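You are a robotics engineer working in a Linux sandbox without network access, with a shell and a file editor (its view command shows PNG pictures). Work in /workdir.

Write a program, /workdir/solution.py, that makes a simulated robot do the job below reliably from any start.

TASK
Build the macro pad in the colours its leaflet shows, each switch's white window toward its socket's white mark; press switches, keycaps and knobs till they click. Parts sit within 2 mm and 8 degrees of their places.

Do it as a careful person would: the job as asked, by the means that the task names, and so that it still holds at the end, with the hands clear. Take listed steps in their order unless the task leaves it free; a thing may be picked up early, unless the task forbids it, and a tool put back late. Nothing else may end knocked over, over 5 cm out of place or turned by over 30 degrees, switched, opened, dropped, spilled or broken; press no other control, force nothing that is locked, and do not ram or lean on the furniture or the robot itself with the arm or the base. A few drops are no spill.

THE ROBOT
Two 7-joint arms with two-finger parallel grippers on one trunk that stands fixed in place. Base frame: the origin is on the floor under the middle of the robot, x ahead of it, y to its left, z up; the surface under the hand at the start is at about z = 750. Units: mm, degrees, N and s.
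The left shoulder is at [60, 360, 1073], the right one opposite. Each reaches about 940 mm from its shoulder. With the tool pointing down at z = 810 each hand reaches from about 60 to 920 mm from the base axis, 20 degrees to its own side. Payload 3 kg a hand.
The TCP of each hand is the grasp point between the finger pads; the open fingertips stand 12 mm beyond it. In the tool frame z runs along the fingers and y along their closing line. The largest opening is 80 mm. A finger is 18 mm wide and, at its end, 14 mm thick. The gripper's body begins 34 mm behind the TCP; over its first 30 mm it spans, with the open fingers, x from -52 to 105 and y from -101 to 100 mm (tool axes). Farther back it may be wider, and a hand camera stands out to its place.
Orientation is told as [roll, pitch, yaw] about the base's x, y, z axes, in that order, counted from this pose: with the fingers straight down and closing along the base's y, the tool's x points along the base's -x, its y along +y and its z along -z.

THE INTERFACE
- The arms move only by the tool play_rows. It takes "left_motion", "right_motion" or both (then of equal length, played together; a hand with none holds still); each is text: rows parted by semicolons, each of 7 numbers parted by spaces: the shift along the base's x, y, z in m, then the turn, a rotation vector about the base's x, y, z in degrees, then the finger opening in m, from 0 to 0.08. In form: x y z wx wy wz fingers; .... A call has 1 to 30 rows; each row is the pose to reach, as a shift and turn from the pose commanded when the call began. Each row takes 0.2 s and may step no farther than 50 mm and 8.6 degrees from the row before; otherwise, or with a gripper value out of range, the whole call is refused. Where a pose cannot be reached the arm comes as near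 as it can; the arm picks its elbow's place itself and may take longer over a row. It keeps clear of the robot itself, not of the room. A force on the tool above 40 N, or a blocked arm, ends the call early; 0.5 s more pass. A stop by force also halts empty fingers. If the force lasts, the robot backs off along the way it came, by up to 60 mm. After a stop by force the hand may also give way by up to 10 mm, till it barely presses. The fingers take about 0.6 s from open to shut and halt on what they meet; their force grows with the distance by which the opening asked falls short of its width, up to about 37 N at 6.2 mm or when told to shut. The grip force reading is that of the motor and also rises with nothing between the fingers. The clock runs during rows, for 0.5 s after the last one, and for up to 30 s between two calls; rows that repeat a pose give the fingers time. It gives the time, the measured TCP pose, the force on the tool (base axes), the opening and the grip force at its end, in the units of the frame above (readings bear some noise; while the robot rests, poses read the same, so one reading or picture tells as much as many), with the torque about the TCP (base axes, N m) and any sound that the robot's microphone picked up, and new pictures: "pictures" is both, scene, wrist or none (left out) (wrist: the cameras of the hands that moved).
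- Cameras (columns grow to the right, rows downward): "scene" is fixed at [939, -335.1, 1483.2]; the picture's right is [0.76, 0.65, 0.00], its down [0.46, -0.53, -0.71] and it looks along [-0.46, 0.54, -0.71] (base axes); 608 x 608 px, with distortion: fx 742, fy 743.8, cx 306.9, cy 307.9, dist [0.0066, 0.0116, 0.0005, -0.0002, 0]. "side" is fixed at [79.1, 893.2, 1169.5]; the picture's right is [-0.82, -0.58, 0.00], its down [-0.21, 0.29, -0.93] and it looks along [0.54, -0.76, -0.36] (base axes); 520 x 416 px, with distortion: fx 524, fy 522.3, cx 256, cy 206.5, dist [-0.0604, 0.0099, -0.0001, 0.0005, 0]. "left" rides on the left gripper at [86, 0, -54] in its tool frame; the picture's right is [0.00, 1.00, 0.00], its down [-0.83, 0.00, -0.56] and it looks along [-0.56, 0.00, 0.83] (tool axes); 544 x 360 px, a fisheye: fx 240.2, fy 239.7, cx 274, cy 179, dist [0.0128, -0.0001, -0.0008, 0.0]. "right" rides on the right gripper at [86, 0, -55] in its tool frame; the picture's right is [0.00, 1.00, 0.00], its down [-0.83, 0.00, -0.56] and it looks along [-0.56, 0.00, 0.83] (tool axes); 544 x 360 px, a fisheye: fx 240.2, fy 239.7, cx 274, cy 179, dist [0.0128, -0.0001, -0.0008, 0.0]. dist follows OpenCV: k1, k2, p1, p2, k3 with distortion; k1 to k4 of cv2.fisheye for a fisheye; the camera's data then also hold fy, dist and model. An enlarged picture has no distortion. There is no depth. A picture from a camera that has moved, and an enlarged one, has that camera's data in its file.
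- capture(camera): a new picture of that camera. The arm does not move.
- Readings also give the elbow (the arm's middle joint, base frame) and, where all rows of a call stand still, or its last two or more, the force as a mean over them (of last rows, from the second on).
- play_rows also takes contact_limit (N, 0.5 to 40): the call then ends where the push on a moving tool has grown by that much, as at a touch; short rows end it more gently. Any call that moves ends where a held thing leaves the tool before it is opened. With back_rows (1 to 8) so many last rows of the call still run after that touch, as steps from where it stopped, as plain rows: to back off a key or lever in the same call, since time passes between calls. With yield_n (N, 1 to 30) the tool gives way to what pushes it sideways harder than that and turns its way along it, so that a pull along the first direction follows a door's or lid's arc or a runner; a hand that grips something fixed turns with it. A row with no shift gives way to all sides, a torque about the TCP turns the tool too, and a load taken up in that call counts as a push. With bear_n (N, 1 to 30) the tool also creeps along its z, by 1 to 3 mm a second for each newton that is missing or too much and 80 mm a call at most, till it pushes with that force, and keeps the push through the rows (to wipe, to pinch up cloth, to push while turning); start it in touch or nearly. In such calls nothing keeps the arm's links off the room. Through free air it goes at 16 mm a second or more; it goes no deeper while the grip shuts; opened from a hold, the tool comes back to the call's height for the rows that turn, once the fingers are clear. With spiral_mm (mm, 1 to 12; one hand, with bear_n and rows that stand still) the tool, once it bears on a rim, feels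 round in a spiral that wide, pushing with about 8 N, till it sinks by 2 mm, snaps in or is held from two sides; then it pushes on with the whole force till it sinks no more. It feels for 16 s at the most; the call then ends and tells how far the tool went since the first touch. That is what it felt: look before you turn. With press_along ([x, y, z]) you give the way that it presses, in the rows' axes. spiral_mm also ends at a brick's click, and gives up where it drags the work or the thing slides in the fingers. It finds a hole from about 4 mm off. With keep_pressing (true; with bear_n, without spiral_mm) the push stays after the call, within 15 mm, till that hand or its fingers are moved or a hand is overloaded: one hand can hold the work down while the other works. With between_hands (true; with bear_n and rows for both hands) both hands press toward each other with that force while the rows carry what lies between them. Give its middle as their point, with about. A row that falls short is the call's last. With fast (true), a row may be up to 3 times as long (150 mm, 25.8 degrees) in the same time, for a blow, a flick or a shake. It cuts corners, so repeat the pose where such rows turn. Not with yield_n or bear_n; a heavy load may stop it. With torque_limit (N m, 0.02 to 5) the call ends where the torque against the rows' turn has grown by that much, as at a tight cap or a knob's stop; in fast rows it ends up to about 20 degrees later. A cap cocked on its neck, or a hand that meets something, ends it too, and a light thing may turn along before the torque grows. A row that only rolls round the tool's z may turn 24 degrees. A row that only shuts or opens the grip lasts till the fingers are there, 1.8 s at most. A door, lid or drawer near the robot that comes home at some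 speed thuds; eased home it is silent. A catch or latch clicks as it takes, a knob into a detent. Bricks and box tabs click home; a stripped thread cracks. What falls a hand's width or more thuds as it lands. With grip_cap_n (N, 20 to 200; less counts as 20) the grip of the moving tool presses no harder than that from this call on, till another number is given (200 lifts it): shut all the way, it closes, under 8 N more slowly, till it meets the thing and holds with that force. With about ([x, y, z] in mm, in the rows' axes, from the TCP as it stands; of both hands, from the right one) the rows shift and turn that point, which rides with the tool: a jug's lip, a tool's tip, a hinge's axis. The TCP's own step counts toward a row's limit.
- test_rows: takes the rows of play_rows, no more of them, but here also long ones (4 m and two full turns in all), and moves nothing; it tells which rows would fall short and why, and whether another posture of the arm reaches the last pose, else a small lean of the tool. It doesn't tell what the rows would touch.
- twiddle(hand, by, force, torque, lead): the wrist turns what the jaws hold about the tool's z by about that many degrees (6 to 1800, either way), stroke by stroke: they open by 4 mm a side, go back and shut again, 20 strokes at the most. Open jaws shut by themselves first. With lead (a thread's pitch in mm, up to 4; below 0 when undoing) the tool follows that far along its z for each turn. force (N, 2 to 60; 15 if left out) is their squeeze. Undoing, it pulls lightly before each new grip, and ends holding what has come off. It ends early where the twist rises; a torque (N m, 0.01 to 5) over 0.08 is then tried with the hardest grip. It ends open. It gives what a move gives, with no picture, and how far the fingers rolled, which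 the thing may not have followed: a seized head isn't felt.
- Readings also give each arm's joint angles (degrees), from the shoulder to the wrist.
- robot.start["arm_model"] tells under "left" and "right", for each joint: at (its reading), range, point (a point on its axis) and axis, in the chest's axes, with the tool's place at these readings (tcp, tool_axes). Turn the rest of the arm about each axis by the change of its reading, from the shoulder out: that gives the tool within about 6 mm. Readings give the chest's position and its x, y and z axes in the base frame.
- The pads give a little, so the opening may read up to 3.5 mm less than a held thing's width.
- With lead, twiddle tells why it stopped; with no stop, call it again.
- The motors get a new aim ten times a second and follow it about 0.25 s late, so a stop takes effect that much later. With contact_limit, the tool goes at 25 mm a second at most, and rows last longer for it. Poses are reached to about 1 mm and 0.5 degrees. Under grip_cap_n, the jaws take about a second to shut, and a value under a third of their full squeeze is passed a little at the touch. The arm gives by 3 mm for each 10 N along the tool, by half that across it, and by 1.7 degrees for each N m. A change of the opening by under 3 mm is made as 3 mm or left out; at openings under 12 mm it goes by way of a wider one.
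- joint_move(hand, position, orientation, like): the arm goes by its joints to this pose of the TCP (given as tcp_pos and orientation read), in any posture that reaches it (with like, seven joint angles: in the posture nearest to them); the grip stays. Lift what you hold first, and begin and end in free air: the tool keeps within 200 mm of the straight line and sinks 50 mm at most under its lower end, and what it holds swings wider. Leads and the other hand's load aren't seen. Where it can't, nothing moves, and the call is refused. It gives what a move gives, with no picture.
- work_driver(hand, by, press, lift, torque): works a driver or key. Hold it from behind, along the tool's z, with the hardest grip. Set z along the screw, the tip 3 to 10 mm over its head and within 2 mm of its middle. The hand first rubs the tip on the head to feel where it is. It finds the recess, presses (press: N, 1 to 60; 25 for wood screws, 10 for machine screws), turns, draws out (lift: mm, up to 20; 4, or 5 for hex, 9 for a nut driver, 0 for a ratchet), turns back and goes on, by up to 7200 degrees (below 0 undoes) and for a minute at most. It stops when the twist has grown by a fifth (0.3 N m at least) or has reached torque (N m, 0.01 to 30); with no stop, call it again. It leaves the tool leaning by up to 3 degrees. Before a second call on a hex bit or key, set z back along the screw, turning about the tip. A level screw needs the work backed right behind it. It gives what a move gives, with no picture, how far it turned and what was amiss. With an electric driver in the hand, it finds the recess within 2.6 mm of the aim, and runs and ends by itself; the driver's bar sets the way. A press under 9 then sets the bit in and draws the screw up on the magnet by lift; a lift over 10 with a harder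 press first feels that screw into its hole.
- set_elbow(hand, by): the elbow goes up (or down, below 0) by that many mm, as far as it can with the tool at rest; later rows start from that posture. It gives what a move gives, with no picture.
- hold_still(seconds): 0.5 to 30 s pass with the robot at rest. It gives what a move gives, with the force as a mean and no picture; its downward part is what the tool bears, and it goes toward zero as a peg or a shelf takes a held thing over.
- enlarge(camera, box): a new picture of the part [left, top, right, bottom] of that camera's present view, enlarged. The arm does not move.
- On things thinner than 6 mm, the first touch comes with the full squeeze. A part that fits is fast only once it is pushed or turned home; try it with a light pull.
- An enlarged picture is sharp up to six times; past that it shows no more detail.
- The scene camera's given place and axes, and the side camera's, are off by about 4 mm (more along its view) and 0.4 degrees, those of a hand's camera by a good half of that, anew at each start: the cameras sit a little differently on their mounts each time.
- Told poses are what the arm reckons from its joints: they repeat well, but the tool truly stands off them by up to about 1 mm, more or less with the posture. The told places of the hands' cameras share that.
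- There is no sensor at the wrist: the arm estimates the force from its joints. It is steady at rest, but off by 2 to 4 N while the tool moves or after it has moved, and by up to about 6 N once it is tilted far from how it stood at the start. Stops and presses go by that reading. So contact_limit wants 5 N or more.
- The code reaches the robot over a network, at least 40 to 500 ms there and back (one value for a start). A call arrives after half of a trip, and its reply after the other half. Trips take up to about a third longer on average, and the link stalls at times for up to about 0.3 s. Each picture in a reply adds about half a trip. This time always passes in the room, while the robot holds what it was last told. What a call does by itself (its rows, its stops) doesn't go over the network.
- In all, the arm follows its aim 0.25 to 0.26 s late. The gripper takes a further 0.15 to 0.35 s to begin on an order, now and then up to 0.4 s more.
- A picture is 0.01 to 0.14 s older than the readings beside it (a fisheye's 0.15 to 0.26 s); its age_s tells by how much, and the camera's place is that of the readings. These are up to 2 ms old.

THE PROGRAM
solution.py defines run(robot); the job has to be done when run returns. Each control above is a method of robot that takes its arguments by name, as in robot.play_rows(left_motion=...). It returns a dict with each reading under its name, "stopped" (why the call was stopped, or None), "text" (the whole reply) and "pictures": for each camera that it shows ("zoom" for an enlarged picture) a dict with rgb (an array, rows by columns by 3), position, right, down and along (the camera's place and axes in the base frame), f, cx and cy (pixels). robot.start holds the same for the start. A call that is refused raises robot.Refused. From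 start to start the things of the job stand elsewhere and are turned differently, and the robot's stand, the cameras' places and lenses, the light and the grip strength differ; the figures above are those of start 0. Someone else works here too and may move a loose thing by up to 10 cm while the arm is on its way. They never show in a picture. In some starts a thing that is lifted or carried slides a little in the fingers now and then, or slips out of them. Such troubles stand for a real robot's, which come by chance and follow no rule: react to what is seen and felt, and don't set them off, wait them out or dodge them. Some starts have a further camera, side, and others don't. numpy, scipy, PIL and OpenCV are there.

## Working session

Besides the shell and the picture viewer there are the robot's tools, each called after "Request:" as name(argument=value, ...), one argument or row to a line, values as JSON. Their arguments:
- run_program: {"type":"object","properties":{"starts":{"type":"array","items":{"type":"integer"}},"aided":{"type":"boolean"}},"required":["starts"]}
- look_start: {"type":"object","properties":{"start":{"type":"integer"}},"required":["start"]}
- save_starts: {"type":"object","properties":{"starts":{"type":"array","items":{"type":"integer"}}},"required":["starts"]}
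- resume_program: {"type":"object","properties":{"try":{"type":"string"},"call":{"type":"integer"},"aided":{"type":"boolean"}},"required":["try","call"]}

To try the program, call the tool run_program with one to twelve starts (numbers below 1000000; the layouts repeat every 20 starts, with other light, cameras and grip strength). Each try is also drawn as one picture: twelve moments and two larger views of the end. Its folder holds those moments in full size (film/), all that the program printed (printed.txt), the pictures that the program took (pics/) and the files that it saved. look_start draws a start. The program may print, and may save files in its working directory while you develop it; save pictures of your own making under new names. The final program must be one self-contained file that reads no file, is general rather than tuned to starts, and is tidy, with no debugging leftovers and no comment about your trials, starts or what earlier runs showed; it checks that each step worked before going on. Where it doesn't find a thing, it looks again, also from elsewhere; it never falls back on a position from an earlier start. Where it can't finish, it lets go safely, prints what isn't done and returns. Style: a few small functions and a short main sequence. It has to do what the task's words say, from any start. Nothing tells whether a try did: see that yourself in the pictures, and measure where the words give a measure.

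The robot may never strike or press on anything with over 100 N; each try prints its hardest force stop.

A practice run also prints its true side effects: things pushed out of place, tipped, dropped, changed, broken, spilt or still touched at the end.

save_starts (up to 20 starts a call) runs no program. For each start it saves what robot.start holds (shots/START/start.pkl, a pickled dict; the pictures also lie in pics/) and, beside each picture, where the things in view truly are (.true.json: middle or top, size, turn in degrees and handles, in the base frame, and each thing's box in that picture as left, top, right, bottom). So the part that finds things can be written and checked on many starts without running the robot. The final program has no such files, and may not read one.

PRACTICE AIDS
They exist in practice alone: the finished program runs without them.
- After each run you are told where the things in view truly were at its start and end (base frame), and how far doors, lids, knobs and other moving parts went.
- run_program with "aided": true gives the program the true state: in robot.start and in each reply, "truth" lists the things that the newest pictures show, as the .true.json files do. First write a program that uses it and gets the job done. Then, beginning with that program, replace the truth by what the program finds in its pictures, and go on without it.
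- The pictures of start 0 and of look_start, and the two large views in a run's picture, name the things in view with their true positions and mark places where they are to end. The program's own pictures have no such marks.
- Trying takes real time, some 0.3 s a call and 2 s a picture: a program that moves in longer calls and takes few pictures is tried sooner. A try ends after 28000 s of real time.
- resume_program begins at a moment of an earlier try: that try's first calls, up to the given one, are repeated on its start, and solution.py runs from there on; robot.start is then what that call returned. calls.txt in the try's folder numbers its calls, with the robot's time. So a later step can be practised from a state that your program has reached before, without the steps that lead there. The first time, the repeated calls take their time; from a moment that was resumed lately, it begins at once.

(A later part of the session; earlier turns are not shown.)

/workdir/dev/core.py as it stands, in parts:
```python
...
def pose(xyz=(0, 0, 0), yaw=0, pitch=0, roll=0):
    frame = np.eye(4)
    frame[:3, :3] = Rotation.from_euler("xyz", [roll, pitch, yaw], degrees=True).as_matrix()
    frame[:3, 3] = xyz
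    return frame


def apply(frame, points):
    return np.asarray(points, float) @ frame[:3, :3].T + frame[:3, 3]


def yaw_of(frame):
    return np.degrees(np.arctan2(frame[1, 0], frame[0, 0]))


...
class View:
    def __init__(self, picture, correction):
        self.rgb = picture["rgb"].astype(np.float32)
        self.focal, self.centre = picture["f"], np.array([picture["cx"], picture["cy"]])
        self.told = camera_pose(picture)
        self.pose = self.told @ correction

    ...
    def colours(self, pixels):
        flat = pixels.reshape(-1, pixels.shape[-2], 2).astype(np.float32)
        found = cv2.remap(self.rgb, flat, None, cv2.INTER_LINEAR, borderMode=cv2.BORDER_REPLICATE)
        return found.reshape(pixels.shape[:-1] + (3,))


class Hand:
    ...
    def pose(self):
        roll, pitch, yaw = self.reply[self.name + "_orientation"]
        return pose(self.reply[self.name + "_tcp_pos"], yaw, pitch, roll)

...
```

Request:
run_program(
  starts=[1,2,27,36,45,53],
  aided=true,
)

```text
start 1: the program ran to its end; ended at 106 s after 85 calls; force stops 0; side effects: none; picture: runs/008_start1/film.png
truly, at the start (base frame, mm): macro pad case middle [513.0, 109.0, 767.0], turned 112.0 degrees; red key switch middle [571.0, 430.0, 788.0], turned -90.0 degrees; white keycap middle [519.0, -86.0, 779.0], turned -90.0 degrees; red key switch middle [519.0, 380.0, 788.0], turned -90.0 degrees; yellow keycap middle [571.0, -135.0, 779.0], turned -90.0 degrees; red key switch middle [571.0, 330.0, 788.0], turned -90.0 degrees; orange keycap middle [519.0, -184.0, 779.0], turned -90.0 degrees; red key switch middle [519.0, 280.0, 788.0], turned -90.0 degrees; pink keycap middle [571.0, -37.0, 779.0], turned -90.0 degrees; blue key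 switch middle [519.0, 430.0, 788.0], turned -90.0 degrees; green keycap middle [571.0, -184.0, 779.0], turned -90.0 degrees; blue key switch middle [571.0, 380.0, 788.0], turned -90.0 degrees; teal keycap middle [519.0, -37.0, 779.0], turned -90.0 degrees; blue key switch middle [519.0, 330.0, 788.0], turned -90.0 degrees; purple keycap middle [571.0, -86.0, 779.0], turned -90.0 degrees; blue key switch middle [571.0, 280.0, 788.0], turned -90.0 degrees
truly, at the end (base frame, mm): macro pad case middle [470.0, 136.0, 767.0], turned 113.0 degrees; red key switch middle [571.0, 430.0, 788.0], turned -90.0 degrees; white keycap middle [519.0, -86.0, 779.0], turned -90.0 degrees; red key switch middle [519.0, 380.0, 788.0], turned -90.0 degrees; yellow keycap middle [571.0, -135.0, 779.0], turned -90.0 degrees; red key switch middle [571.0, 330.0, 788.0], turned -90.0 degrees; orange keycap middle [519.0, -184.0, 779.0], turned -90.0 degrees; red key switch middle [519.0, 280.0, 788.0], turned -90.0 degrees; pink keycap middle [571.0, -37.0, 779.0], turned -90.0 degrees; blue key switch middle [519.0, 430.0, 788.0], turned -90.0 degrees; green keycap middle [571.0, -184.0, 779.0], turned -90.0 degrees; blue key switch middle [571.0, 380.0, 788.0], turned -90.0 degrees; teal keycap middle [519.0, -37.0, 779.0], turned -90.0 degrees; blue key switch middle [519.0, 330.0, 788.0], turned -90.0 degrees; purple keycap middle [571.0, -86.0, 779.0], turned -90.0 degrees; blue key switch middle [571.0, 280.0, 788.0], turned -90.0 degrees

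start 2: the program ran to its end; ended at 118 s after 85 calls; force stops 0; side effects: none; picture: runs/008_start2/film.png
truly, at the start (base frame, mm): macro pad case middle [612.0, 36.0, 767.0], turned -1.0 degrees; red key switch middle [671.0, 380.0, 788.0], turned -90.0 degrees; white keycap middle [623.0, -132.0, 779.0], turned -90.0 degrees; red key switch middle [619.0, 330.0, 788.0], turned -90.0 degrees; yellow keycap middle [675.0, -181.0, 779.0], turned -90.0 degrees; red key switch middle [671.0, 280.0, 788.0], turned -90.0 degrees; orange keycap middle [623.0, -230.0, 779.0], turned -90.0 degrees; red key switch middle [619.0, 230.0, 788.0], turned -90.0 degrees; pink keycap middle [675.0, -83.0, 779.0], turned -90.0 degrees; blue key switch middle [619.0, 380.0, 788.0], turned -90.0 degrees; green keycap middle [675.0, -230.0, 779.0], turned -90.0 degrees; blue key switch middle [671.0, 330.0, 788.0], turned -90.0 degrees; teal keycap middle [623.0, -83.0, 779.0], turned -90.0 degrees; blue key switch middle [619.0, 280.0, 788.0], turned -90.0 degrees; purple keycap middle [675.0, -132.0, 779.0], turned -90.0 degrees; blue key switch middle [671.0, 230.0, 788.0], turned -90.0 degrees
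truly, at the end (base frame, mm): macro pad case middle [612.0, 36.0, 767.0], turned -1.0 degrees; red key switch middle [671.0, 380.0, 788.0], turned -90.0 degrees; white keycap middle [623.0, -132.0, 779.0], turned -90.0 degrees; red key switch middle [619.0, 330.0, 788.0], turned -90.0 degrees; yellow keycap middle [675.0, -181.0, 779.0], turned -90.0 degrees; red key switch middle [671.0, 280.0, 788.0], turned -90.0 degrees; orange keycap middle [623.0, -230.0, 779.0], turned -90.0 degrees; red key switch middle [619.0, 230.0, 788.0], turned -90.0 degrees; pink keycap middle [675.0, -83.0, 779.0], turned -90.0 degrees; blue key switch middle [619.0, 380.0, 788.0], turned -90.0 degrees; green keycap middle [675.0, -230.0, 779.0], turned -90.0 degrees; blue key switch middle [671.0, 330.0, 788.0], turned -90.0 degrees; teal keycap middle [623.0, -83.0, 779.0], turned -90.0 degrees; blue key switch middle [619.0, 280.0, 788.0], turned -90.0 degrees; purple keycap middle [675.0, -132.0, 779.0], turned -90.0 degrees; blue key switch middle [671.0, 230.0, 788.0], turned -90.0 degrees

start 27: the program ran to its end; ended at 106 s after 85 calls; force stops 0; side effects: none; picture: runs/008_start27/film.png
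truly, at the start (base frame, mm): macro pad case middle [507.0, 134.0, 767.0], turned -37.0 degrees; red key switch middle [571.0, 430.0, 788.0], turned -90.0 degrees; white keycap middle [519.0, -86.0, 779.0], turned -90.0 degrees; red key switch middle [519.0, 380.0, 788.0], turned -90.0 degrees; yellow keycap middle [571.0, -135.0, 779.0], turned -90.0 degrees; red key switch middle [571.0, 330.0, 788.0], turned -90.0 degrees; orange keycap middle [519.0, -184.0, 779.0], turned -90.0 degrees; red key switch middle [519.0, 280.0, 788.0], turned -90.0 degrees; pink keycap middle [571.0, -37.0, 779.0], turned -90.0 degrees; blue key switch middle [519.0, 430.0, 788.0], turned -90.0 degrees; green keycap middle [571.0, -184.0, 779.0], turned -90.0 degrees; blue key switch middle [571.0, 380.0, 788.0], turned -90.0 degrees; teal keycap middle [519.0, -37.0, 779.0], turned -90.0 degrees; blue key switch middle [519.0, 330.0, 788.0], turned -90.0 degrees; purple keycap middle [571.0, -86.0, 779.0], turned -90.0 degrees; blue key switch middle [571.0, 280.0, 788.0], turned -90.0 degrees
truly, at the end (base frame, mm): macro pad case middle [507.0, 134.0, 767.0], turned -37.0 degrees; red key switch middle [571.0, 430.0, 788.0], turned -90.0 degrees; white keycap middle [519.0, -86.0, 779.0], turned -90.0 degrees; red key switch middle [519.0, 380.0, 788.0], turned -90.0 degrees; yellow keycap middle [571.0, -135.0, 779.0], turned -90.0 degrees; red key switch middle [571.0, 330.0, 788.0], turned -90.0 degrees; orange keycap middle [519.0, -184.0, 779.0], turned -90.0 degrees; red key switch middle [519.0, 280.0, 788.0], turned -90.0 degrees; pink keycap middle [571.0, -37.0, 779.0], turned -90.0 degrees; blue key switch middle [519.0, 430.0, 788.0], turned -90.0 degrees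; green keycap middle [571.0, -184.0, 779.0], turned -90.0 degrees; blue key switch middle [571.0, 380.0, 788.0], turned -90.0 degrees; teal keycap middle [519.0, -37.0, 779.0], turned -90.0 degrees; blue key switch middle [519.0, 330.0, 788.0], turned -90.0 degrees; purple keycap middle [571.0, -86.0, 779.0], turned -90.0 degrees; blue key switch middle [571.0, 280.0, 788.0], turned -90.0 degrees

start 36: the program ran to its end; ended at 111 s after 85 calls; force stops 0; side effects: none; picture: runs/008_start36/film.png
truly, at the start (base frame, mm): macro pad case middle [466.0, 1.0, 767.0], turned 75.0 degrees; red key switch middle [573.0, 325.0, 788.0], turned -88.0 degrees; white keycap middle [519.0, -186.0, 779.0], turned -90.0 degrees; red key switch middle [522.0, 273.0, 788.0], turned -88.0 degrees; yellow keycap middle [571.0, -235.0, 779.0], turned -90.0 degrees; red key switch middle [576.0, 225.0, 788.0], turned -88.0 degrees; orange keycap middle [519.0, -284.0, 779.0], turned -90.0 degrees; red key switch middle [526.0, 173.0, 788.0], turned -88.0 degrees; pink keycap middle [571.0, -137.0, 779.0], turned -90.0 degrees; blue key switch middle [521.0, 323.0, 788.0], turned -88.0 degrees; green keycap middle [571.0, -284.0, 779.0], turned -90.0 degrees; blue key switch middle [574.0, 275.0, 788.0], turned -88.0 degrees; teal keycap middle [519.0, -137.0, 779.0], turned -90.0 degrees; blue key switch middle [524.0, 223.0, 788.0], turned -88.0 degrees; purple keycap middle [571.0, -186.0, 779.0], turned -90.0 degrees; blue key switch middle [578.0, 175.0, 788.0], turned -88.0 degrees
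truly, at the end (base frame, mm): macro pad case middle [466.0, 1.0, 767.0], turned 75.0 degrees; red key switch middle [573.0, 325.0, 788.0], turned -88.0 degrees; white keycap middle [519.0, -186.0, 779.0], turned -90.0 degrees; red key switch middle [522.0, 273.0, 788.0], turned -88.0 degrees; yellow keycap middle [571.0, -235.0, 779.0], turned -90.0 degrees; red key switch middle [576.0, 225.0, 788.0], turned -88.0 degrees; orange keycap middle [519.0, -284.0, 779.0], turned -90.0 degrees; red key switch middle [526.0, 173.0, 788.0], turned -88.0 degrees; pink keycap middle [571.0, -137.0, 779.0], turned -90.0 degrees; blue key switch middle [521.0, 323.0, 788.0], turned -88.0 degrees; green keycap middle [571.0, -284.0, 779.0], turned -90.0 degrees; blue key switch middle [574.0, 275.0, 788.0], turned -88.0 degrees; teal keycap middle [519.0, -137.0, 779.0], turned -90.0 degrees; blue key switch middle [524.0, 223.0, 788.0], turned -88.0 degrees; purple keycap middle [571.0, -186.0, 779.0], turned -90.0 degrees; blue key switch middle [578.0, 175.0, 788.0], turned -88.0 degrees

start 45: the program ran to its end; ended at 59 s after 41 calls; force stops 0; side effects: none; picture: runs/008_start45/film.png
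truly, at the start (base frame, mm): macro pad case middle [613.0, 219.0, 767.0], turned -104.0 degrees; red key switch middle [671.0, 530.0, 788.0], turned -90.0 degrees; white keycap middle [619.0, 14.0, 779.0], turned -90.0 degrees; red key switch middle [619.0, 480.0, 788.0], turned -90.0 degrees; yellow keycap middle [671.0, -35.0, 779.0], turned -90.0 degrees; red key switch middle [671.0, 430.0, 788.0], turned -90.0 degrees; orange keycap middle [619.0, -84.0, 779.0], turned -90.0 degrees; red key switch middle [619.0, 380.0, 788.0], turned -90.0 degrees; pink keycap middle [671.0, 63.0, 779.0], turned -90.0 degrees; blue key switch middle [619.0, 530.0, 788.0], turned -90.0 degrees; green keycap middle [671.0, -84.0, 779.0], turned -90.0 degrees; blue key switch middle [671.0, 480.0, 788.0], turned -90.0 degrees; teal keycap middle [619.0, 63.0, 779.0], turned -90.0 degrees; blue key switch middle [619.0, 430.0, 788.0], turned -90.0 degrees; purple keycap middle [671.0, 14.0, 779.0], turned -90.0 degrees; blue key switch middle [671.0, 380.0, 788.0], turned -90.0 degrees
truly, at the end (base frame, mm): macro pad case middle [613.0, 219.0, 767.0], turned -104.0 degrees; red key switch middle [671.0, 530.0, 788.0], turned -90.0 degrees; white keycap middle [619.0, 14.0, 779.0], turned -90.0 degrees; red key switch middle [619.0, 480.0, 788.0], turned -90.0 degrees; yellow keycap middle [671.0, -35.0, 779.0], turned -90.0 degrees; red key switch middle [671.0, 430.0, 788.0], turned -90.0 degrees; orange keycap middle [619.0, -84.0, 779.0], turned -90.0 degrees; red key switch middle [619.0, 380.0, 788.0], turned -90.0 degrees; pink keycap middle [671.0, 63.0, 779.0], turned -90.0 degrees; blue key switch middle [619.0, 530.0, 788.0], turned -90.0 degrees; green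 keycap middle [671.0, -84.0, 779.0], turned -90.0 degrees; blue key switch middle [671.0, 480.0, 788.0], turned -90.0 degrees; teal keycap middle [619.0, 63.0, 779.0], turned -90.0 degrees; blue key switch middle [619.0, 430.0, 788.0], turned -90.0 degrees; purple keycap middle [671.0, 14.0, 779.0], turned -90.0 degrees; blue key switch middle [671.0, 380.0, 788.0], turned -90.0 degrees

start 53: the program ran to its end; ended at 103 s after 85 calls; force stops 0; side effects: none; picture: runs/008_start53/film.png
truly, at the start (base frame, mm): macro pad case middle [586.0, 37.0, 767.0], turned -19.0 degrees; red key switch middle [677.0, 380.0, 788.0], turned -91.0 degrees; white keycap middle [619.0, -136.0, 779.0], turned -90.0 degrees; red key switch middle [624.0, 331.0, 788.0], turned -91.0 degrees; yellow keycap middle [671.0, -185.0, 779.0], turned -90.0 degrees; red key switch middle [675.0, 280.0, 788.0], turned -91.0 degrees; orange keycap middle [619.0, -234.0, 779.0], turned -90.0 degrees; red key switch middle [623.0, 231.0, 788.0], turned -91.0 degrees; pink keycap middle [671.0, -87.0, 779.0], turned -90.0 degrees; blue key switch middle [625.0, 381.0, 788.0], turned -91.0 degrees; green keycap middle [671.0, -234.0, 779.0], turned -90.0 degrees; blue key switch middle [676.0, 330.0, 788.0], turned -91.0 degrees; teal keycap middle [619.0, -87.0, 779.0], turned -90.0 degrees; blue key switch middle [624.0, 281.0, 788.0], turned -91.0 degrees; purple keycap middle [671.0, -136.0, 779.0], turned -90.0 degrees; blue key switch middle [675.0, 230.0, 788.0], turned -91.0 degrees
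truly, at the end (base frame, mm): macro pad case middle [586.0, 37.0, 767.0], turned -19.0 degrees; red key switch middle [677.0, 380.0, 788.0], turned -91.0 degrees; white keycap middle [619.0, -136.0, 779.0], turned -90.0 degrees; red key switch middle [624.0, 331.0, 788.0], turned -91.0 degrees; yellow keycap middle [671.0, -185.0, 779.0], turned -90.0 degrees; red key switch middle [675.0, 280.0, 788.0], turned -91.0 degrees; orange keycap middle [619.0, -234.0, 779.0], turned -90.0 degrees; red key switch middle [623.0, 231.0, 788.0], turned -91.0 degrees; pink keycap middle [671.0, -87.0, 779.0], turned -90.0 degrees; blue key switch middle [625.0, 381.0, 788.0], turned -91.0 degrees; green keycap middle [671.0, -234.0, 779.0], turned -90.0 degrees; blue key switch middle [676.0, 330.0, 788.0], turned -91.0 degrees; teal keycap middle [619.0, -87.0, 779.0], turned -90.0 degrees; blue key switch middle [624.0, 281.0, 788.0], turned -91.0 degrees; purple keycap middle [671.0, -136.0, 779.0], turned -90.0 degrees; blue key switch middle [675.0, 230.0, 788.0], turned -91.0 degrees
```

```bash
cd /workdir; cat > dev/data.py <<'E'
import pickle,numpy as np,cv2
def load(s,run='008'): return pickle.load(open(f'/workdir/runs/{run}_start{s}/data.pkl','rb'))
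def mkview(M,d,C=np.eye(4)):
    v=M.View.__new__(M.View); v.rgb=d['rgb'].astype(np.float32); v.focal,v.centre,v.told=d['focal'],d['centre'],d['told']; v.pose=v.told@C; return v
def sheet(ims,cols,size,out='/workdir/dev/m.png'):
    o=[]
    for im in ims:
        im=np.clip(im,0,255).astype(np.uint8); s=size/max(im.shape[:2]); o.append(cv2.resize(im,None,fx=s,fy=s,interpolation=cv2.INTER_AREA))
    H=max(i.shape[0] for i in o); W=max(i.shape[1] for i in o); o=[np.pad(i,((0,H-i.shape[0]),(0,W-i.shape[1]),(0,0))) for i in o]
    while len(o)%cols: o.append(np.zeros_like(o[0]))
    cv2.imwrite(out,np.vstack([np.hstack(o[r:r+cols]) for r in range(0,len(o),cols)])[...,::-1])
E
cd dev; python3 - <<'E'
from data import *
ims=[]
for s in (2,36):
    D=load(s); ims+=[D[k]['rgb'] for k in('survey0','survey1','survey2','leaflet_far','leaflet','silver_top')]; print([(D[k]['rgb'].shape,D[k]['focal']) for k in('survey0','leaflet_far','leaflet','silver_top')])
for s in (27,53):
    D=load(s); ims+=[D[k]['rgb'] for k in('gold_top','gold_near','silver_near','orange_top','black_near','red_top')]
for s in (1,2,27,36,45,53): D=load(s); print(s,D.get('touch_left'),D.get('touch_right'))
sheet(ims,6,290)
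E
```

```text
[((544, 544, 3), 473.3), ((544, 544, 3), 218.6), ((544, 544, 3), 294.0), ((544, 544, 3), 915.8)]
[((544, 544, 3), 472.4), ((544, 544, 3), 218.3), ((544, 544, 3), 294.6), ((544, 544, 3), 910.9)]
1 773.2 773.4
2 772.8 772.2
27 771.8 772.4
36 772.9 772.3
45 772.7 None
53 773.5 772.7
```

View /workdir/dev/m.png

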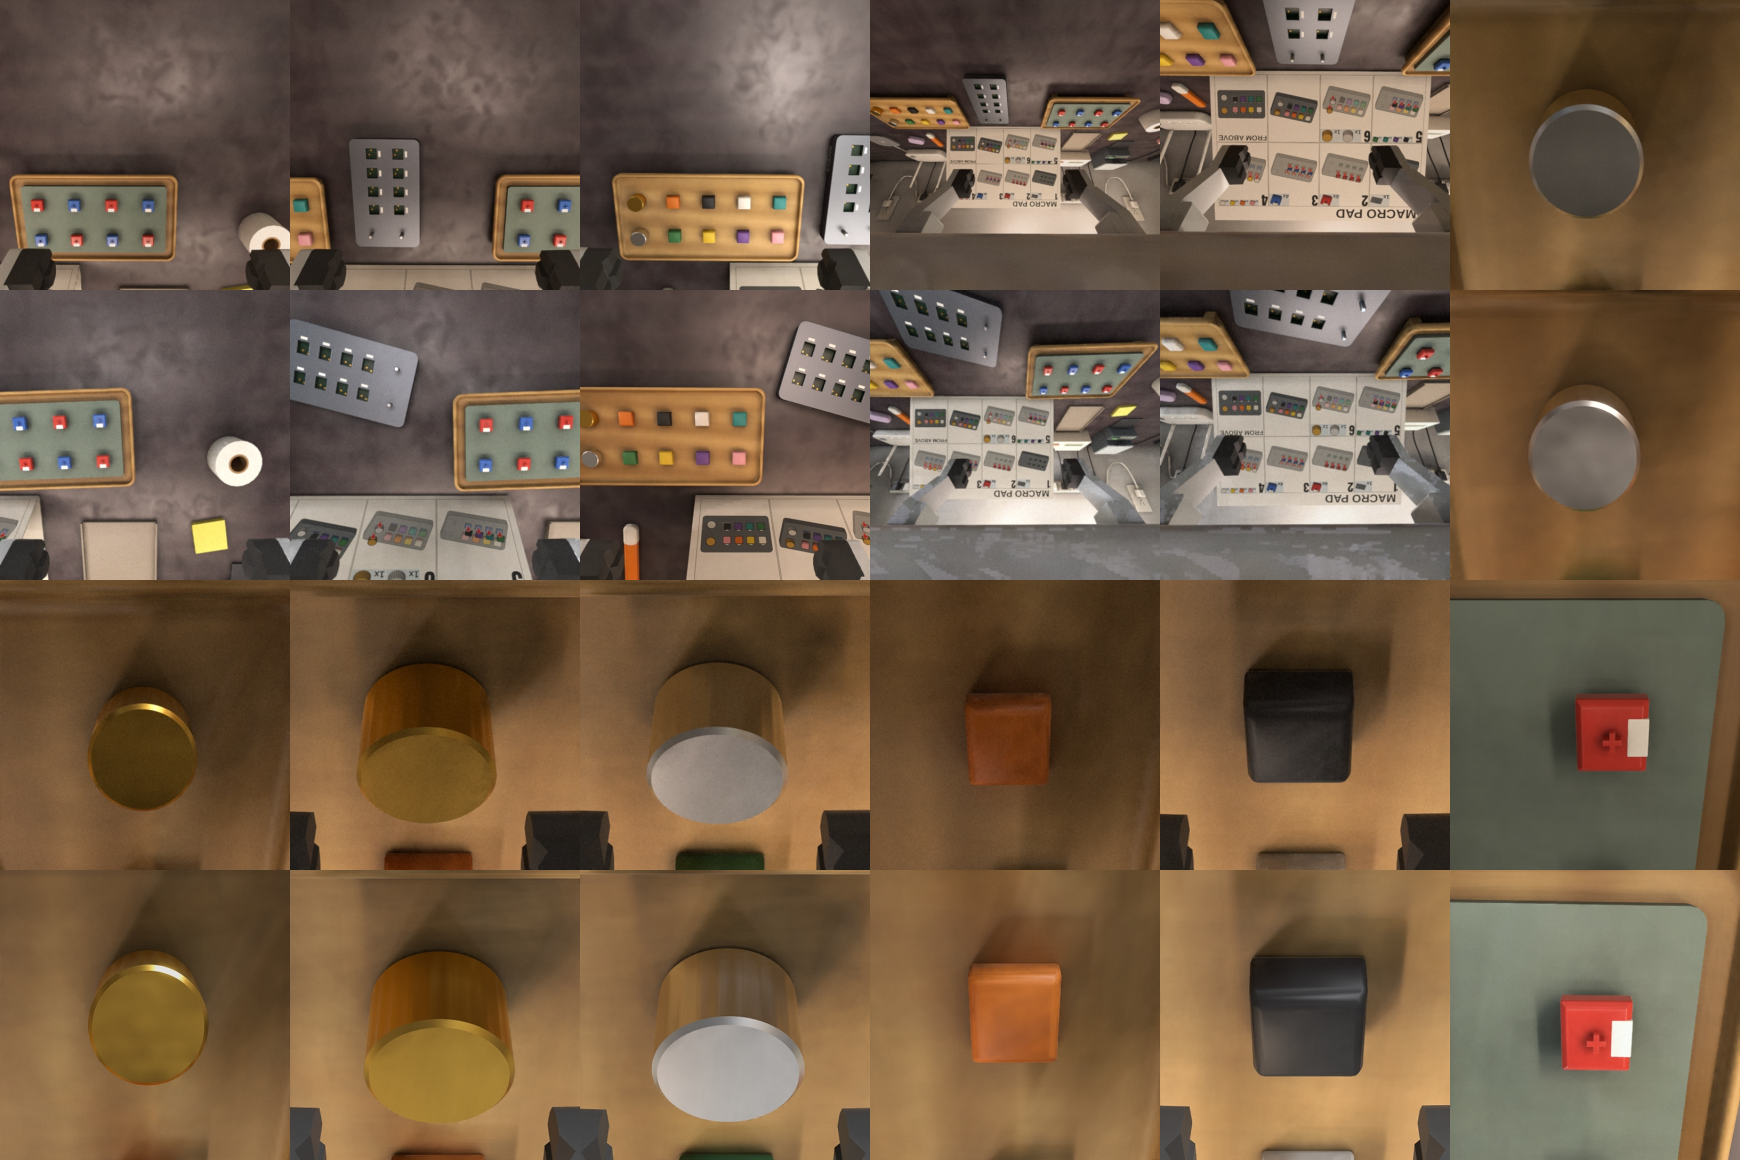

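```bash
cd /workdir; cat > dev/track.py <<'E'


def nudged(frame, change):
    step = np.eye(4)
    step[:3, :3] = cv2.Rodrigues(np.radians(change[3:]))[0]
    step[:3, 3] = change[:3]
    return frame @ step


def rectangle(x, y, z, half_x, half_y, sign, pieces=1):
    corners = np.array([[x, y, z]]) + np.array([[1, 1, 0], [-1, 1, 0], [-1, -1, 0], [1, -1, 0], [1, 1, 0]]) * [half_x, half_y, 0]
    return [[*a + (b - a) * k / pieces, *a + (b - a) * (k + 1) / pieces, sign]
            for a, b in zip(corners, corners[1:]) for k in range(pieces)]


def hidden(points, eye, blocks):
    covered = np.zeros(len(points), bool)
    for frame, low, high in blocks:
        inverse = np.linalg.inv(frame)
        origin = apply(inverse, eye)
        rays = apply(inverse, points) - origin + 1e-9
        near, far = np.sort([(low - origin) / rays, (high - origin) / rays], axis=0)
        covered |= near.max(1) < np.minimum(far.min(1), 1)
    return covered


def find_edges(view, frame, edges, reach):
    ends = apply(frame, edges[:, :6].reshape(-1, 2, 3))
    pixels = view.pixels(ends)
    seen = ((pixels > 2) & (pixels < np.array(view.rgb.shape[1::-1]) - 3)).all((1, 2))
    seen &= ~hidden(ends.reshape(-1, 3), view.pose[:3, 3], view.blocks).reshape(-1, 2).any(1)
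    edges, ends, pixels = edges[seen], ends[seen], pixels[seen]
    if not len(edges):
        return np.zeros((0, 3)), np.zeros((0, 2)), np.zeros((0, 2)), np.zeros(0)
    along = pixels[:, 1] - pixels[:, 0]
    normal = along[:, ::-1] * [-1, 1] / np.linalg.norm(along, axis=1, keepdims=True)
    per_mm = view.focal / ((ends.mean(1) - view.pose[:3, 3]) @ view.pose[:3, 2])[:, None]
    offsets = np.linspace(-reach, reach, 41)
    line = pixels[:, :1] + np.linspace(0.15, 0.85, 12)[:, None] * along[:, None]
    grid = line[:, :, None] + offsets[:, None] * (normal * per_mm)[:, None, None]
    blur = max(1.3, 0.12 / (reach / 20))
    slope = gaussian_filter1d(view.colours(grid).mean(1), blur, axis=1, order=1, mode="nearest") * blur * 2.5
    strength = np.where(edges[:, 6:] == 0, np.linalg.norm(slope, axis=2), edges[:, 6:] * slope.mean(2))
    peaks = (strength[:, 1:-1] > strength[:, :-2]) & (strength[:, 1:-1] >= strength[:, 2:])
    best = (strength[:, 1:-1] * peaks * (1 - 0.6 * (offsets[1:-1] / reach) ** 2)).argmax(1) + 1
    before, top, after = (strength[np.arange(len(best)), best + k] for k in (-1, 0, 1))
    offset = offsets[best] + reach / 40 * (after - before) / np.maximum(2 * top - before - after, 1e-6)
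    middle = (edges[:, :3] + edges[:, 3:6]) / 2
    found = view.pixels(ends.mean(1)) + np.clip(offset, -reach, reach)[:, None] * normal * per_mm
    return middle, found, normal / per_mm, (top > 3) & (top >= before) & (top >= after)


def fit(views, model, start, spread, reaches=(4, 2, 1, 0.6)):
    spread = np.r_[spread, np.zeros(12 - len(spread))]
    free, change = spread > 0, np.zeros(12)
    cameras = [view.pose for view in views]

    def misfit(change, hits):
        frame = nudged(start, change[:6])
        return np.concatenate([((view.pixels(apply(frame, points), nudged(camera, change[6:])) - found) * normal).sum(1)
                               for view, camera, (points, found, normal, _) in zip(views, cameras, hits)])

    for reach in reaches:
        frame = nudged(start, change[:6])
        hits = [find_edges(view, frame, model(apply(np.linalg.inv(frame), view.pose[:3, 3])), reach) for view in views]
        valid = np.concatenate([hit[3] for hit in hits])
        errors = misfit(change, hits)
        slopes = np.array([misfit(change + 1e-3 * unit, hits) - errors for unit in np.eye(12)[free]]).T / 1e-3
        step = np.zeros(free.sum())
        for width in reach * np.array([0.6, 0.4, 0.3, 0.2, 0.2, 0.2]):
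            weighted = slopes.T * valid / (1 + ((errors + slopes @ step) / width) ** 2) / 0.2 ** 2
            step = -np.linalg.solve(weighted @ slopes + np.diag(spread[free] ** -2.0),
                                    weighted @ errors + change[free] / spread[free] ** 2)
        change[free] += step
        for view, camera in zip(views, cameras):
            view.pose = nudged(camera, change[6:])
    agreeing = valid * np.exp(-0.5 * (misfit(change, hits) / 0.25) ** 2)
    return nudged(start, change[:6]), agreeing.sum() / (len(agreeing) + 1)


def ring(half, corner, z, steps=3):
    angles = np.radians([quarter + k * 90 / steps for quarter in (0, 90, 180, 270) for k in range(steps + 1)])
    signs = np.repeat([[1, 1], [-1, 1], [-1, -1], [1, -1]], steps + 1, axis=0)
    return np.c_[signs * (half - corner) + corner * np.c_[np.cos(angles), np.sin(angles)], np.full(len(angles), z)]


def outline(vertices, eye):
    rays = vertices - eye
    ahead = rays.mean(0) / np.linalg.norm(rays.mean(0))
    flat = rays @ np.linalg.svd(ahead[None])[2][1:].T / (rays @ ahead)[:, None]
    hull = vertices[cv2.convexHull(np.float32(flat * 1000), returnPoints=False).ravel()]
    edges = []
    for a, b in zip(hull, np.roll(hull, 1, axis=0)):
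        pieces = int(np.linalg.norm(np.cross(b - a, ahead)) / 3 + 0.6)
        edges += [[*a + (b - a) * k / pieces, *a + (b - a) * (k + 1) / pieces, 0] for k in range(pieces)]
    return edges
E
sed -i 's/        self.pose = self.told @ correction/        self.pose, self.blocks = self.told @ correction, []/' dev/core.py; sed -i 's/v.pose=v.told@C;/v.pose=v.told@C; v.blocks=[];/' dev/data.py
cat >> dev/data.py <<'E'
def overlay(M,v,frame,model,reach=.6,crop=None):
    im=np.clip(v.rgb,0,255).astype(np.uint8).copy(); E=model(M.apply(np.linalg.inv(frame),v.pose[:3,3]))
    P,F,N,ok=M.find_edges(v,frame,E,reach); q=v.pixels(M.apply(frame,P))
    for a,b,n,o in zip(q,F,N,ok):
        t=np.array([n[1],-n[0]]); t=t/np.linalg.norm(t)*4; good=o and abs((a-b)@n)<.3
        cv2.line(im,tuple(np.int32((a-t)*16)),tuple(np.int32((a+t)*16)),(0,255,0) if good else (255,0,255),1,cv2.LINE_AA,4)
    return im
E
cd dev; cat core.py track.py > M.py; cat > t_cal.py <<'E'
import M,time
from M import *
from data import *
np.set_printoptions(suppress=True,linewidth=200,precision=2)
S=[(x,y) for y in(18,-18) for x in(-60,-33,-6,21)]
E=np.array(sum([rectangle(x,y,0,7.47,7.47,1)+rectangle(x,y+11.28,0,4.05,1.48,-1) for x,y in S],[]))
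CAL={}
for s in (2,27,36,45,53):
    D=load(s); c=[t for t in D['truth'] if 'case' in t['name']][0]; case=pose([*c['centre'][:2],772.7],c['yaw'])
    for h in('left','right'):
        if 'touch_'+h not in D: continue
        out=[]
        for idx in([0,1,2,3,4,5,6],[0,1,2,4],[0,4,6],[0,3,4,5]):
            V=[mkview(M,D['cal_%s%d'%(h,k)]) for k in idx]; t=time.time(); lock=idx==[0,3,4,5]
            st=case.copy(); st[2,3]=D['touch_'+h]
            f,q=fit(V,lambda e:E,st,[5,5,0 if lock else 5,0,0,3,4,4,4,.3,.3,.3],(7,5,3,1.5,.8)); C=np.linalg.inv(V[0].told)@V[0].pose
            out.append('dz %.2f q %.2f'%(f[2,3]-D['touch_'+h],q))
        CAL[s,h]=C; V=[mkview(M,D['cal_%s%d'%(h,k)],C) for k in (0,3,4,5)]
        print(s,h,out,C[:3,3],np.degrees(cv2.Rodrigues(C[:3,:3])[0].ravel()),f[:3,3],round(yaw_of(f),1),'%.2fs'%(time.time()-t),'spread',np.abs([(fit([v],lambda e:E,f,[5,5,5,0,0,3])[0]-f)[:3,3] for v in V]).max(0))
pickle.dump(CAL,open('CAL.pkl','wb'))
E
python3 t_cal.py
```

```text
2 left ['dz 0.12 q 0.85', 'dz 0.14 q 0.89', 'dz 0.20 q 0.88', 'dz 0.00 q 0.84'] [-2.4  -0.79 -1.04] [-0.02 -0.12 -0.1 ] [611.74  35.67 772.8 ] -0.7 0.03s spread [0.15 0.18 0.28]
2 right ['dz 0.14 q 0.88', 'dz 0.04 q 0.89', 'dz 0.43 q 0.90', 'dz 0.00 q 0.89'] [3.1  0.94 1.29] [-0.14 -0.14 -0.11] [611.03  35.61 772.2 ] -0.8 0.03s spread [0.08 0.07 0.12]
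27 left ['dz 0.41 q 0.87', 'dz 0.34 q 0.90', 'dz 0.27 q 0.90', 'dz 0.00 q 0.87'] [-2.45  0.99 -2.83] [-0.03 -0.31 -0.17] [506.58 135.13 771.8 ] -36.7 0.03s spread [0.09 0.19 0.21]
27 right ['dz -0.49 q 0.88', 'dz -0.46 q 0.90', 'dz -0.58 q 0.92', 'dz 0.00 q 0.88'] [ 1.91 -0.91 -1.7 ] [0.12 0.05 0.02] [506.72 133.61 772.4 ] -37.1 0.03s spread [0.18 0.21 0.18]
36 left ['dz -0.10 q 0.81', 'dz -0.19 q 0.87', 'dz 1.14 q 0.89', 'dz 0.00 q 0.81'] [-1.17  0.17  0.73] [-0.07  0.32  0.2 ] [465.91   0.55 772.9 ] 75.3 0.03s spread [0.1  0.22 0.28]
36 right ['dz -0.10 q 0.85', 'dz -0.30 q 0.88', 'dz 0.07 q 0.88', 'dz 0.00 q 0.83'] [ 3.16 -0.38 -0.7 ] [-0.04  0.14  0.04] [466.04  -0.44 772.3 ] 75.1 0.03s spread [0.15 0.26 0.14]
45 left ['dz -0.14 q 0.87', 'dz -0.23 q 0.87', 'dz -0.08 q 0.92', 'dz 0.00 q 0.87'] [-0.94 -0.32 -0.14] [-0.18  0.09  0.08] [612.71 218.87 772.7 ] -103.8 0.03s spread [0.08 0.05 0.28]
53 left ['dz -0.57 q 0.80', 'dz -0.32 q 0.83', 'dz -0.85 q 0.90', 'dz 0.00 q 0.86'] [ 0.61  0.03 -5.41] [-0.04 -0.03 -0.  ] [586.37  36.41 773.5 ] -18.7 0.03s spread [0.1  0.19 0.1 ]
53 right ['dz 0.11 q 0.86', 'dz -0.02 q 0.90', 'dz -0.07 q 0.91', 'dz 0.00 q 0.85'] [0.12 0.83 5.16] [ 0.08 -0.06 -0.04] [585.85  36.21 772.7 ] -18.8 0.03s spread [0.03 0.16 0.18]
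```

```bash
cd /workdir/dev; cat > t_shape.py <<'E'
import M,time
from M import *
from data import *
from scipy.optimize import minimize
np.set_printoptions(suppress=True,linewidth=200,precision=2)
CAL=pickle.load(open('CAL.pkl','rb'))
def cap(p):
    w,w1,r,h,c=p; V=np.vstack([ring(w,r,0),ring(w1,r,h-c),ring(w1-.3*c,r,h-.3*c),ring(w1-c,r,h)]); return lambda e:np.array(outline(V,e))
def sw(p):
    w,r,h,c,y,hy,hx=p; V=np.vstack([ring(w,r,0,1),ring(w,r,h-c,1),ring(w-c,r,h,1)]); return lambda e:np.array(outline(V,e)+rectangle(0,y,h,hx,hy,-1,2))
def knob(p):
    R,h,c,b=p; V=np.vstack([ring(R-b,R-b,0,6),ring(R,R,b,6),ring(R,R,h-c,6),ring(R-c,R-c,h,6)]); return lambda e:np.array(outline(V,e))
ims=[]
for names,hand,mk,p in((('orange','black','white','yellow'),'right',cap,[8.9,8.8,1,10,1.5]),(('red','blue'),'left',sw,[7.8,.5,6.6,1.1,5.95,2.25,4]),(('gold','silver'),'right',knob,[11,15,1,.5])):
    X=[]
    for s in (2,27,36,45,53):
        D=load(s)
        for n in names:
            if n in D: X.append([s,n,[mkview(M,D[n+k],CAL[s,hand]) for k in('_top','_near')],D[n]@pose(yaw=0),D['touch_'+hand]])
    def run(p,R=(1.5,.8)):
        m=mk(p); return [fit(x[2],m,x[3],[4,4,4,0,0,4*(mk is not knob)],R) for x in X]
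    p=np.array(p,float)
    for it in range(2):
        for x,o in zip(X,run(p,(4,2,1,.6))): x[3]=o[0]
        for d in(.3,.1):
            best=np.mean([o[1] for o in run(p)])
            for i in range(len(p)):
                for sg in(1,-1):
                    while 1:
                        q=p.copy(); q[i]+=sg*d
                        if q[i]<.05: break
                        sc=np.mean([o[1] for o in run(q)])
                        if sc>best+.002: p,best=q,sc
                        else: break
    O=run(p,(2,1,.6)); print(names,p,'q',np.array([o[1] for o in O]),'\n z',np.array([o[0][2,3]-x[4] for o,x in zip(O,X)]))
    for k in(0,1,3)[:2 if mk is not cap else 3]: ims+=[overlay(M,v,O[k][0],mk(p))[60:490,60:490] for v in X[k][2]]
sheet(ims[:2]+ims[4:],4,380)
E
time python3 t_shape.py
```

```text
('orange', 'black', 'white', 'yellow') [8.8 8.7 0.1 9.6 1.5] q [0.86 0.9  0.84 0.9  0.94 0.89 0.8  0.88 0.88 0.81 0.96 0.91 0.95 0.91 0.83 0.93] 
 z [2.48 2.04 2.36 1.52 1.98 2.11 2.27 2.48 1.91 2.02 2.01 1.44 2.07 1.89 2.19 2.36]
('red', 'blue') [7.8  0.5  6.6  1.4  5.65 2.25 4.  ] q [0.83 0.9  0.89 0.91 0.93 0.93 0.82 0.94 0.89 0.92] 
 z [14.38 13.64 13.22 13.52 14.16 14.56 13.4  13.88 13.65 13.86]
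('gold', 'silver') [11.  16.2  1.   0.5] q [0.88 0.83 0.8  0.8  0.89 0.79 0.94 0.85] 
 z [2.08 1.82 1.79 2.2  2.49 0.92 2.71 2.  ]
real	0m10.868s
user	0m10.831s
sys	0m0.223s
```

View /workdir/dev/m.png

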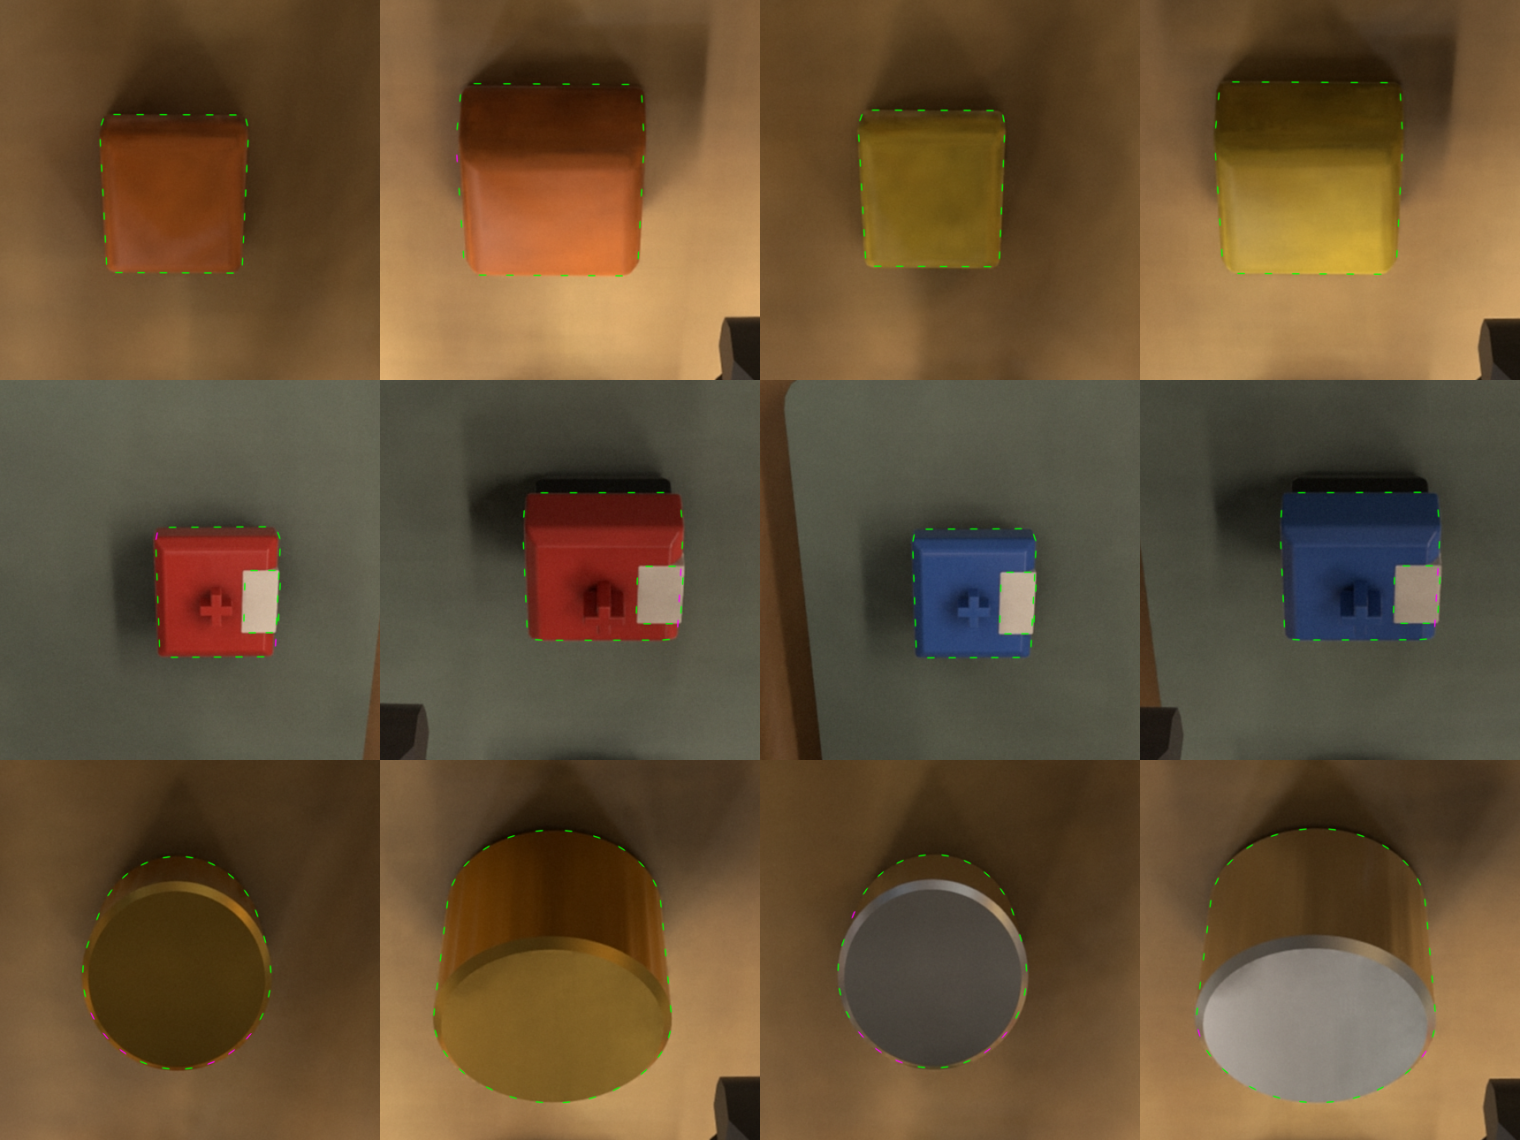

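```bash
cd /workdir/dev; cat > shapes.py <<'E'


SOCKETS = [(x, y) for y in (18, -18) for x in (-60, -33, -6, 21)]
SHAFTS = [(58, 22), (58, -22)]
MARK = 11.3
SWITCH = np.vstack([ring(7.8, 0.5, 0, 1), ring(7.8, 0.5, 5.2, 1), ring(6.4, 0.5, 6.6, 1)])
KEYCAP = np.vstack([ring(8.8, 0.4, 0.3), ring(8.7, 0.4, 8.4), ring(8.25, 0.4, 9.45), ring(7.2, 0.4, 9.9)])
KNOB = np.vstack([ring(10.5, 10.5, 0, 6), ring(11, 11, 0.5, 6), ring(11, 11, 15.2, 6), ring(10, 10, 16.2, 6)])
WINDOW = rectangle(0, 5.75, 6.6, 4, 2.3, -1, 2)
KNOB_FACE = [[*a, *b, 0] for a, b in zip(KNOB[-28:], np.roll(KNOB[-28:], -1, axis=0)) if np.linalg.norm(a - b) > 1]
MODELS = dict(switch=lambda e: np.array(outline(SWITCH, e) + WINDOW), keycap=lambda e: np.array(outline(KEYCAP, e)), knob=lambda e: np.array(outline(KNOB, e) + KNOB_FACE))


def top_view(view, centre, half):
    across = np.arange(-half, half + 1.0)
    points = np.stack(np.meshgrid(across, across, [0.0], indexing="ij"), -1)[:, :, 0] + centre
    pixels = view.pixels(points)
    seen = ((pixels > 0) & (pixels < view.rgb.shape[1::-1])).all(2)
    return view.colours(pixels), points, seen


def blobs(view, centre, half):
    picture, points, seen = top_view(view, centre, half)
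    smooth = cv2.GaussianBlur(np.log(picture + 15), None, 0.8)
    down, right = np.gradient(smooth, axis=(0, 1))
    sides = []
    for angle in np.arange(16) * np.pi / 8:
        spoke = np.zeros((29, 29), np.uint8)
        for radius in range(7, 14):
            spoke[14 + round(radius * np.cos(angle)), 14 + round(radius * np.sin(angle))] = 1
        sides.append(cv2.dilate(np.linalg.norm(down * np.cos(angle) + right * np.sin(angle), axis=2) * seen, spoke))
    closed = cv2.GaussianBlur(np.sort(sides, axis=0)[1:6].mean(0).astype(np.float32), None, 2)
    peaks = (closed == maximum_filter(closed, 15)) & (closed > 0.025) & seen
    return points[peaks], closed[peaks], picture, seen
E
cat core.py track.py shapes.py > M.py; cat > t_blob.py <<'E'
import M,time
from M import *
from data import *
np.set_printoptions(suppress=True,linewidth=200,precision=2)
ims=[]; rows={}
lin=lambda c:(np.asarray(c)/255)**2.2
for s in (1,2,27,36,45,53):
    D=load(s); T={t['name'].split()[0]+('' if 'cap' in t['name'] else str(i)):np.array(t['centre'][:2]) for i,t in enumerate(D['truth']) if 'case' not in t['name']}
    T['black']=(T['orange']+T['white'])/2; T['gold']=2*T['orange']-T['black']; T['silver']=2*T['green']-T['yellow']
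    for k,y in((0,380),(2,-160)):
        v=mkview(M,D['survey%d'%k]); t=time.time(); P,S,pic,seen=blobs(v,[560,y,786],190); t=time.time()-t
        hsv=cv2.cvtColor(pic/255,cv2.COLOR_RGB2HSV); wood=seen&(hsv[...,0]>20)&(hsv[...,0]<48)&(hsv[...,1]>.4); W=np.median(lin(pic[wood]),0)
        im=pic.astype(np.uint8).copy(); im[wood]//=2; extra=[]
        for p,sc in zip(P,S):
            n=min(T,key=lambda n:np.linalg.norm(T[n]-p[:2])); d=np.linalg.norm(T[n]-p[:2]); q=(int(p[1]-y+190),int(p[0]-560+190))
            cv2.circle(im,q,14,(0,255,0) if d<8 else (255,0,255))
            if d<8: rows.setdefault(n.rstrip('0123456789'),[]).append(np.r_[d,sc*10,(np.median(lin(pic[q[1]-4:q[1]+5,q[0]-4:q[0]+5]).reshape(-1,3),0)/W*[.55,.3,.11])**(1/2.2)])
            else: extra.append(round(float(sc*10),2))
        print(s,k,'%.2fs'%t,W**(1/2.2),len(extra),sorted(extra)[-3:]); ims.append(im)
for n,r in rows.items(): r=np.array(r); print(n,len(r),'min',r.min(0),'mean',r.mean(0),'max',r.max(0))
sheet(ims[2:10],4,381)
E
python3 t_blob.py
```

```text
1 0 0.14s [0.51 0.39 0.25] 67 [1.68, 1.75, 1.79]
1 2 0.07s [0.58 0.45 0.29] 69 [2.0, 2.07, 2.09]
2 0 0.09s [0.52 0.37 0.23] 49 [1.1, 1.49, 2.21]
2 2 0.07s [0.69 0.52 0.32] 59 [3.03, 3.11, 3.14]
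27 0 0.07s [0.48 0.35 0.22] 68 [1.69, 1.89, 2.05]
27 2 0.07s [0.66 0.47 0.29] 123 [1.7, 1.74, 1.97]
36 0 0.07s [0.6  0.44 0.3 ] 52 [0.8, 0.99, 5.67]
36 2 0.07s [0.63 0.43 0.25] 72 [2.46, 2.46, 2.61]
45 0 0.06s [0.56 0.41 0.25] 52 [2.9, 3.04, 3.13]
45 2 0.07s [0.7  0.55 0.35] 54 [4.84, 5.28, 5.29]
53 0 0.08s [0.65 0.5  0.32] 33 [0.94, 1.14, 1.54]
53 2 0.06s [0.7  0.53 0.32] 47 [1.32, 3.14, 3.64]
red 23 min [0.   1.7  0.97 0.36 0.28] mean [2.9  1.99 1.11 0.48 0.4 ] max [5.39 2.31 1.28 0.72 0.65]
blue 23 min [1.   1.49 0.39 0.55 0.85] mean [3.17 1.7  0.52 0.65 0.94] max [5.39 2.06 0.79 0.85 1.13]
orange 6 min [3.   1.2  0.92 0.5  0.23] mean [4.56 1.34 0.95 0.52 0.24] max [7.21 1.62 1.   0.56 0.27]
black 5 min [3.   2.67 0.28 0.27 0.26] mean [4.17 3.23 0.3  0.28 0.27] max [6.71 3.94 0.31 0.29 0.27]
white 6 min [2.24 2.38 1.04 0.96 0.89] mean [4.47 2.69 1.07 1.03 0.98] max [6.32 2.94 1.1  1.07 1.03]
teal 5 min [3.16 2.02 0.37 0.67 0.62] mean [5.06 2.13 0.39 0.69 0.67] max [7.07 2.4  0.41 0.72 0.7 ]
gold 6 min [2.   0.57 0.39 0.28 0.08] mean [4.36 1.67 0.5  0.35 0.12] max [7.07 2.39 0.59 0.4  0.14]
green 6 min [2.24 1.42 0.31 0.5  0.31] mean [4.84 1.76 0.33 0.53 0.33] max [7.28 2.03 0.37 0.56 0.36]
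yellow 5 min [2.   1.28 0.99 0.81 0.28] mean [4.66 1.42 1.01 0.84 0.3 ] max [6.71 1.65 1.05 0.86 0.33]
purple 5 min [3.16 1.69 0.55 0.4  0.64] mean [5.23 1.81 0.59 0.43 0.68] max [7.81 1.97 0.62 0.44 0.71]
pink 5 min [2.   1.27 1.04 0.76 0.76] mean [5.26 1.58 1.08 0.81 0.82] max [7.21 1.97 1.1  0.86 0.88]
silver 6 min [2.24 0.88 0.38 0.34 0.31] mean [3.76 1.14 0.46 0.43 0.4 ] max [5.1  1.53 0.54 0.54 0.54]
numpy/_core/_methods.py:134: RuntimeWarning: overflow encountered in reduce
  ret = umr_sum(arr, axis, dtype, out, keepdims, where=where)
/workdir/dev/M.py:222: RuntimeWarning: overflow encountered in cast
  closed = cv2.GaussianBlur(np.sort(sides, axis=0)[1:6].mean(0).astype(np.float32), None, 2)
```

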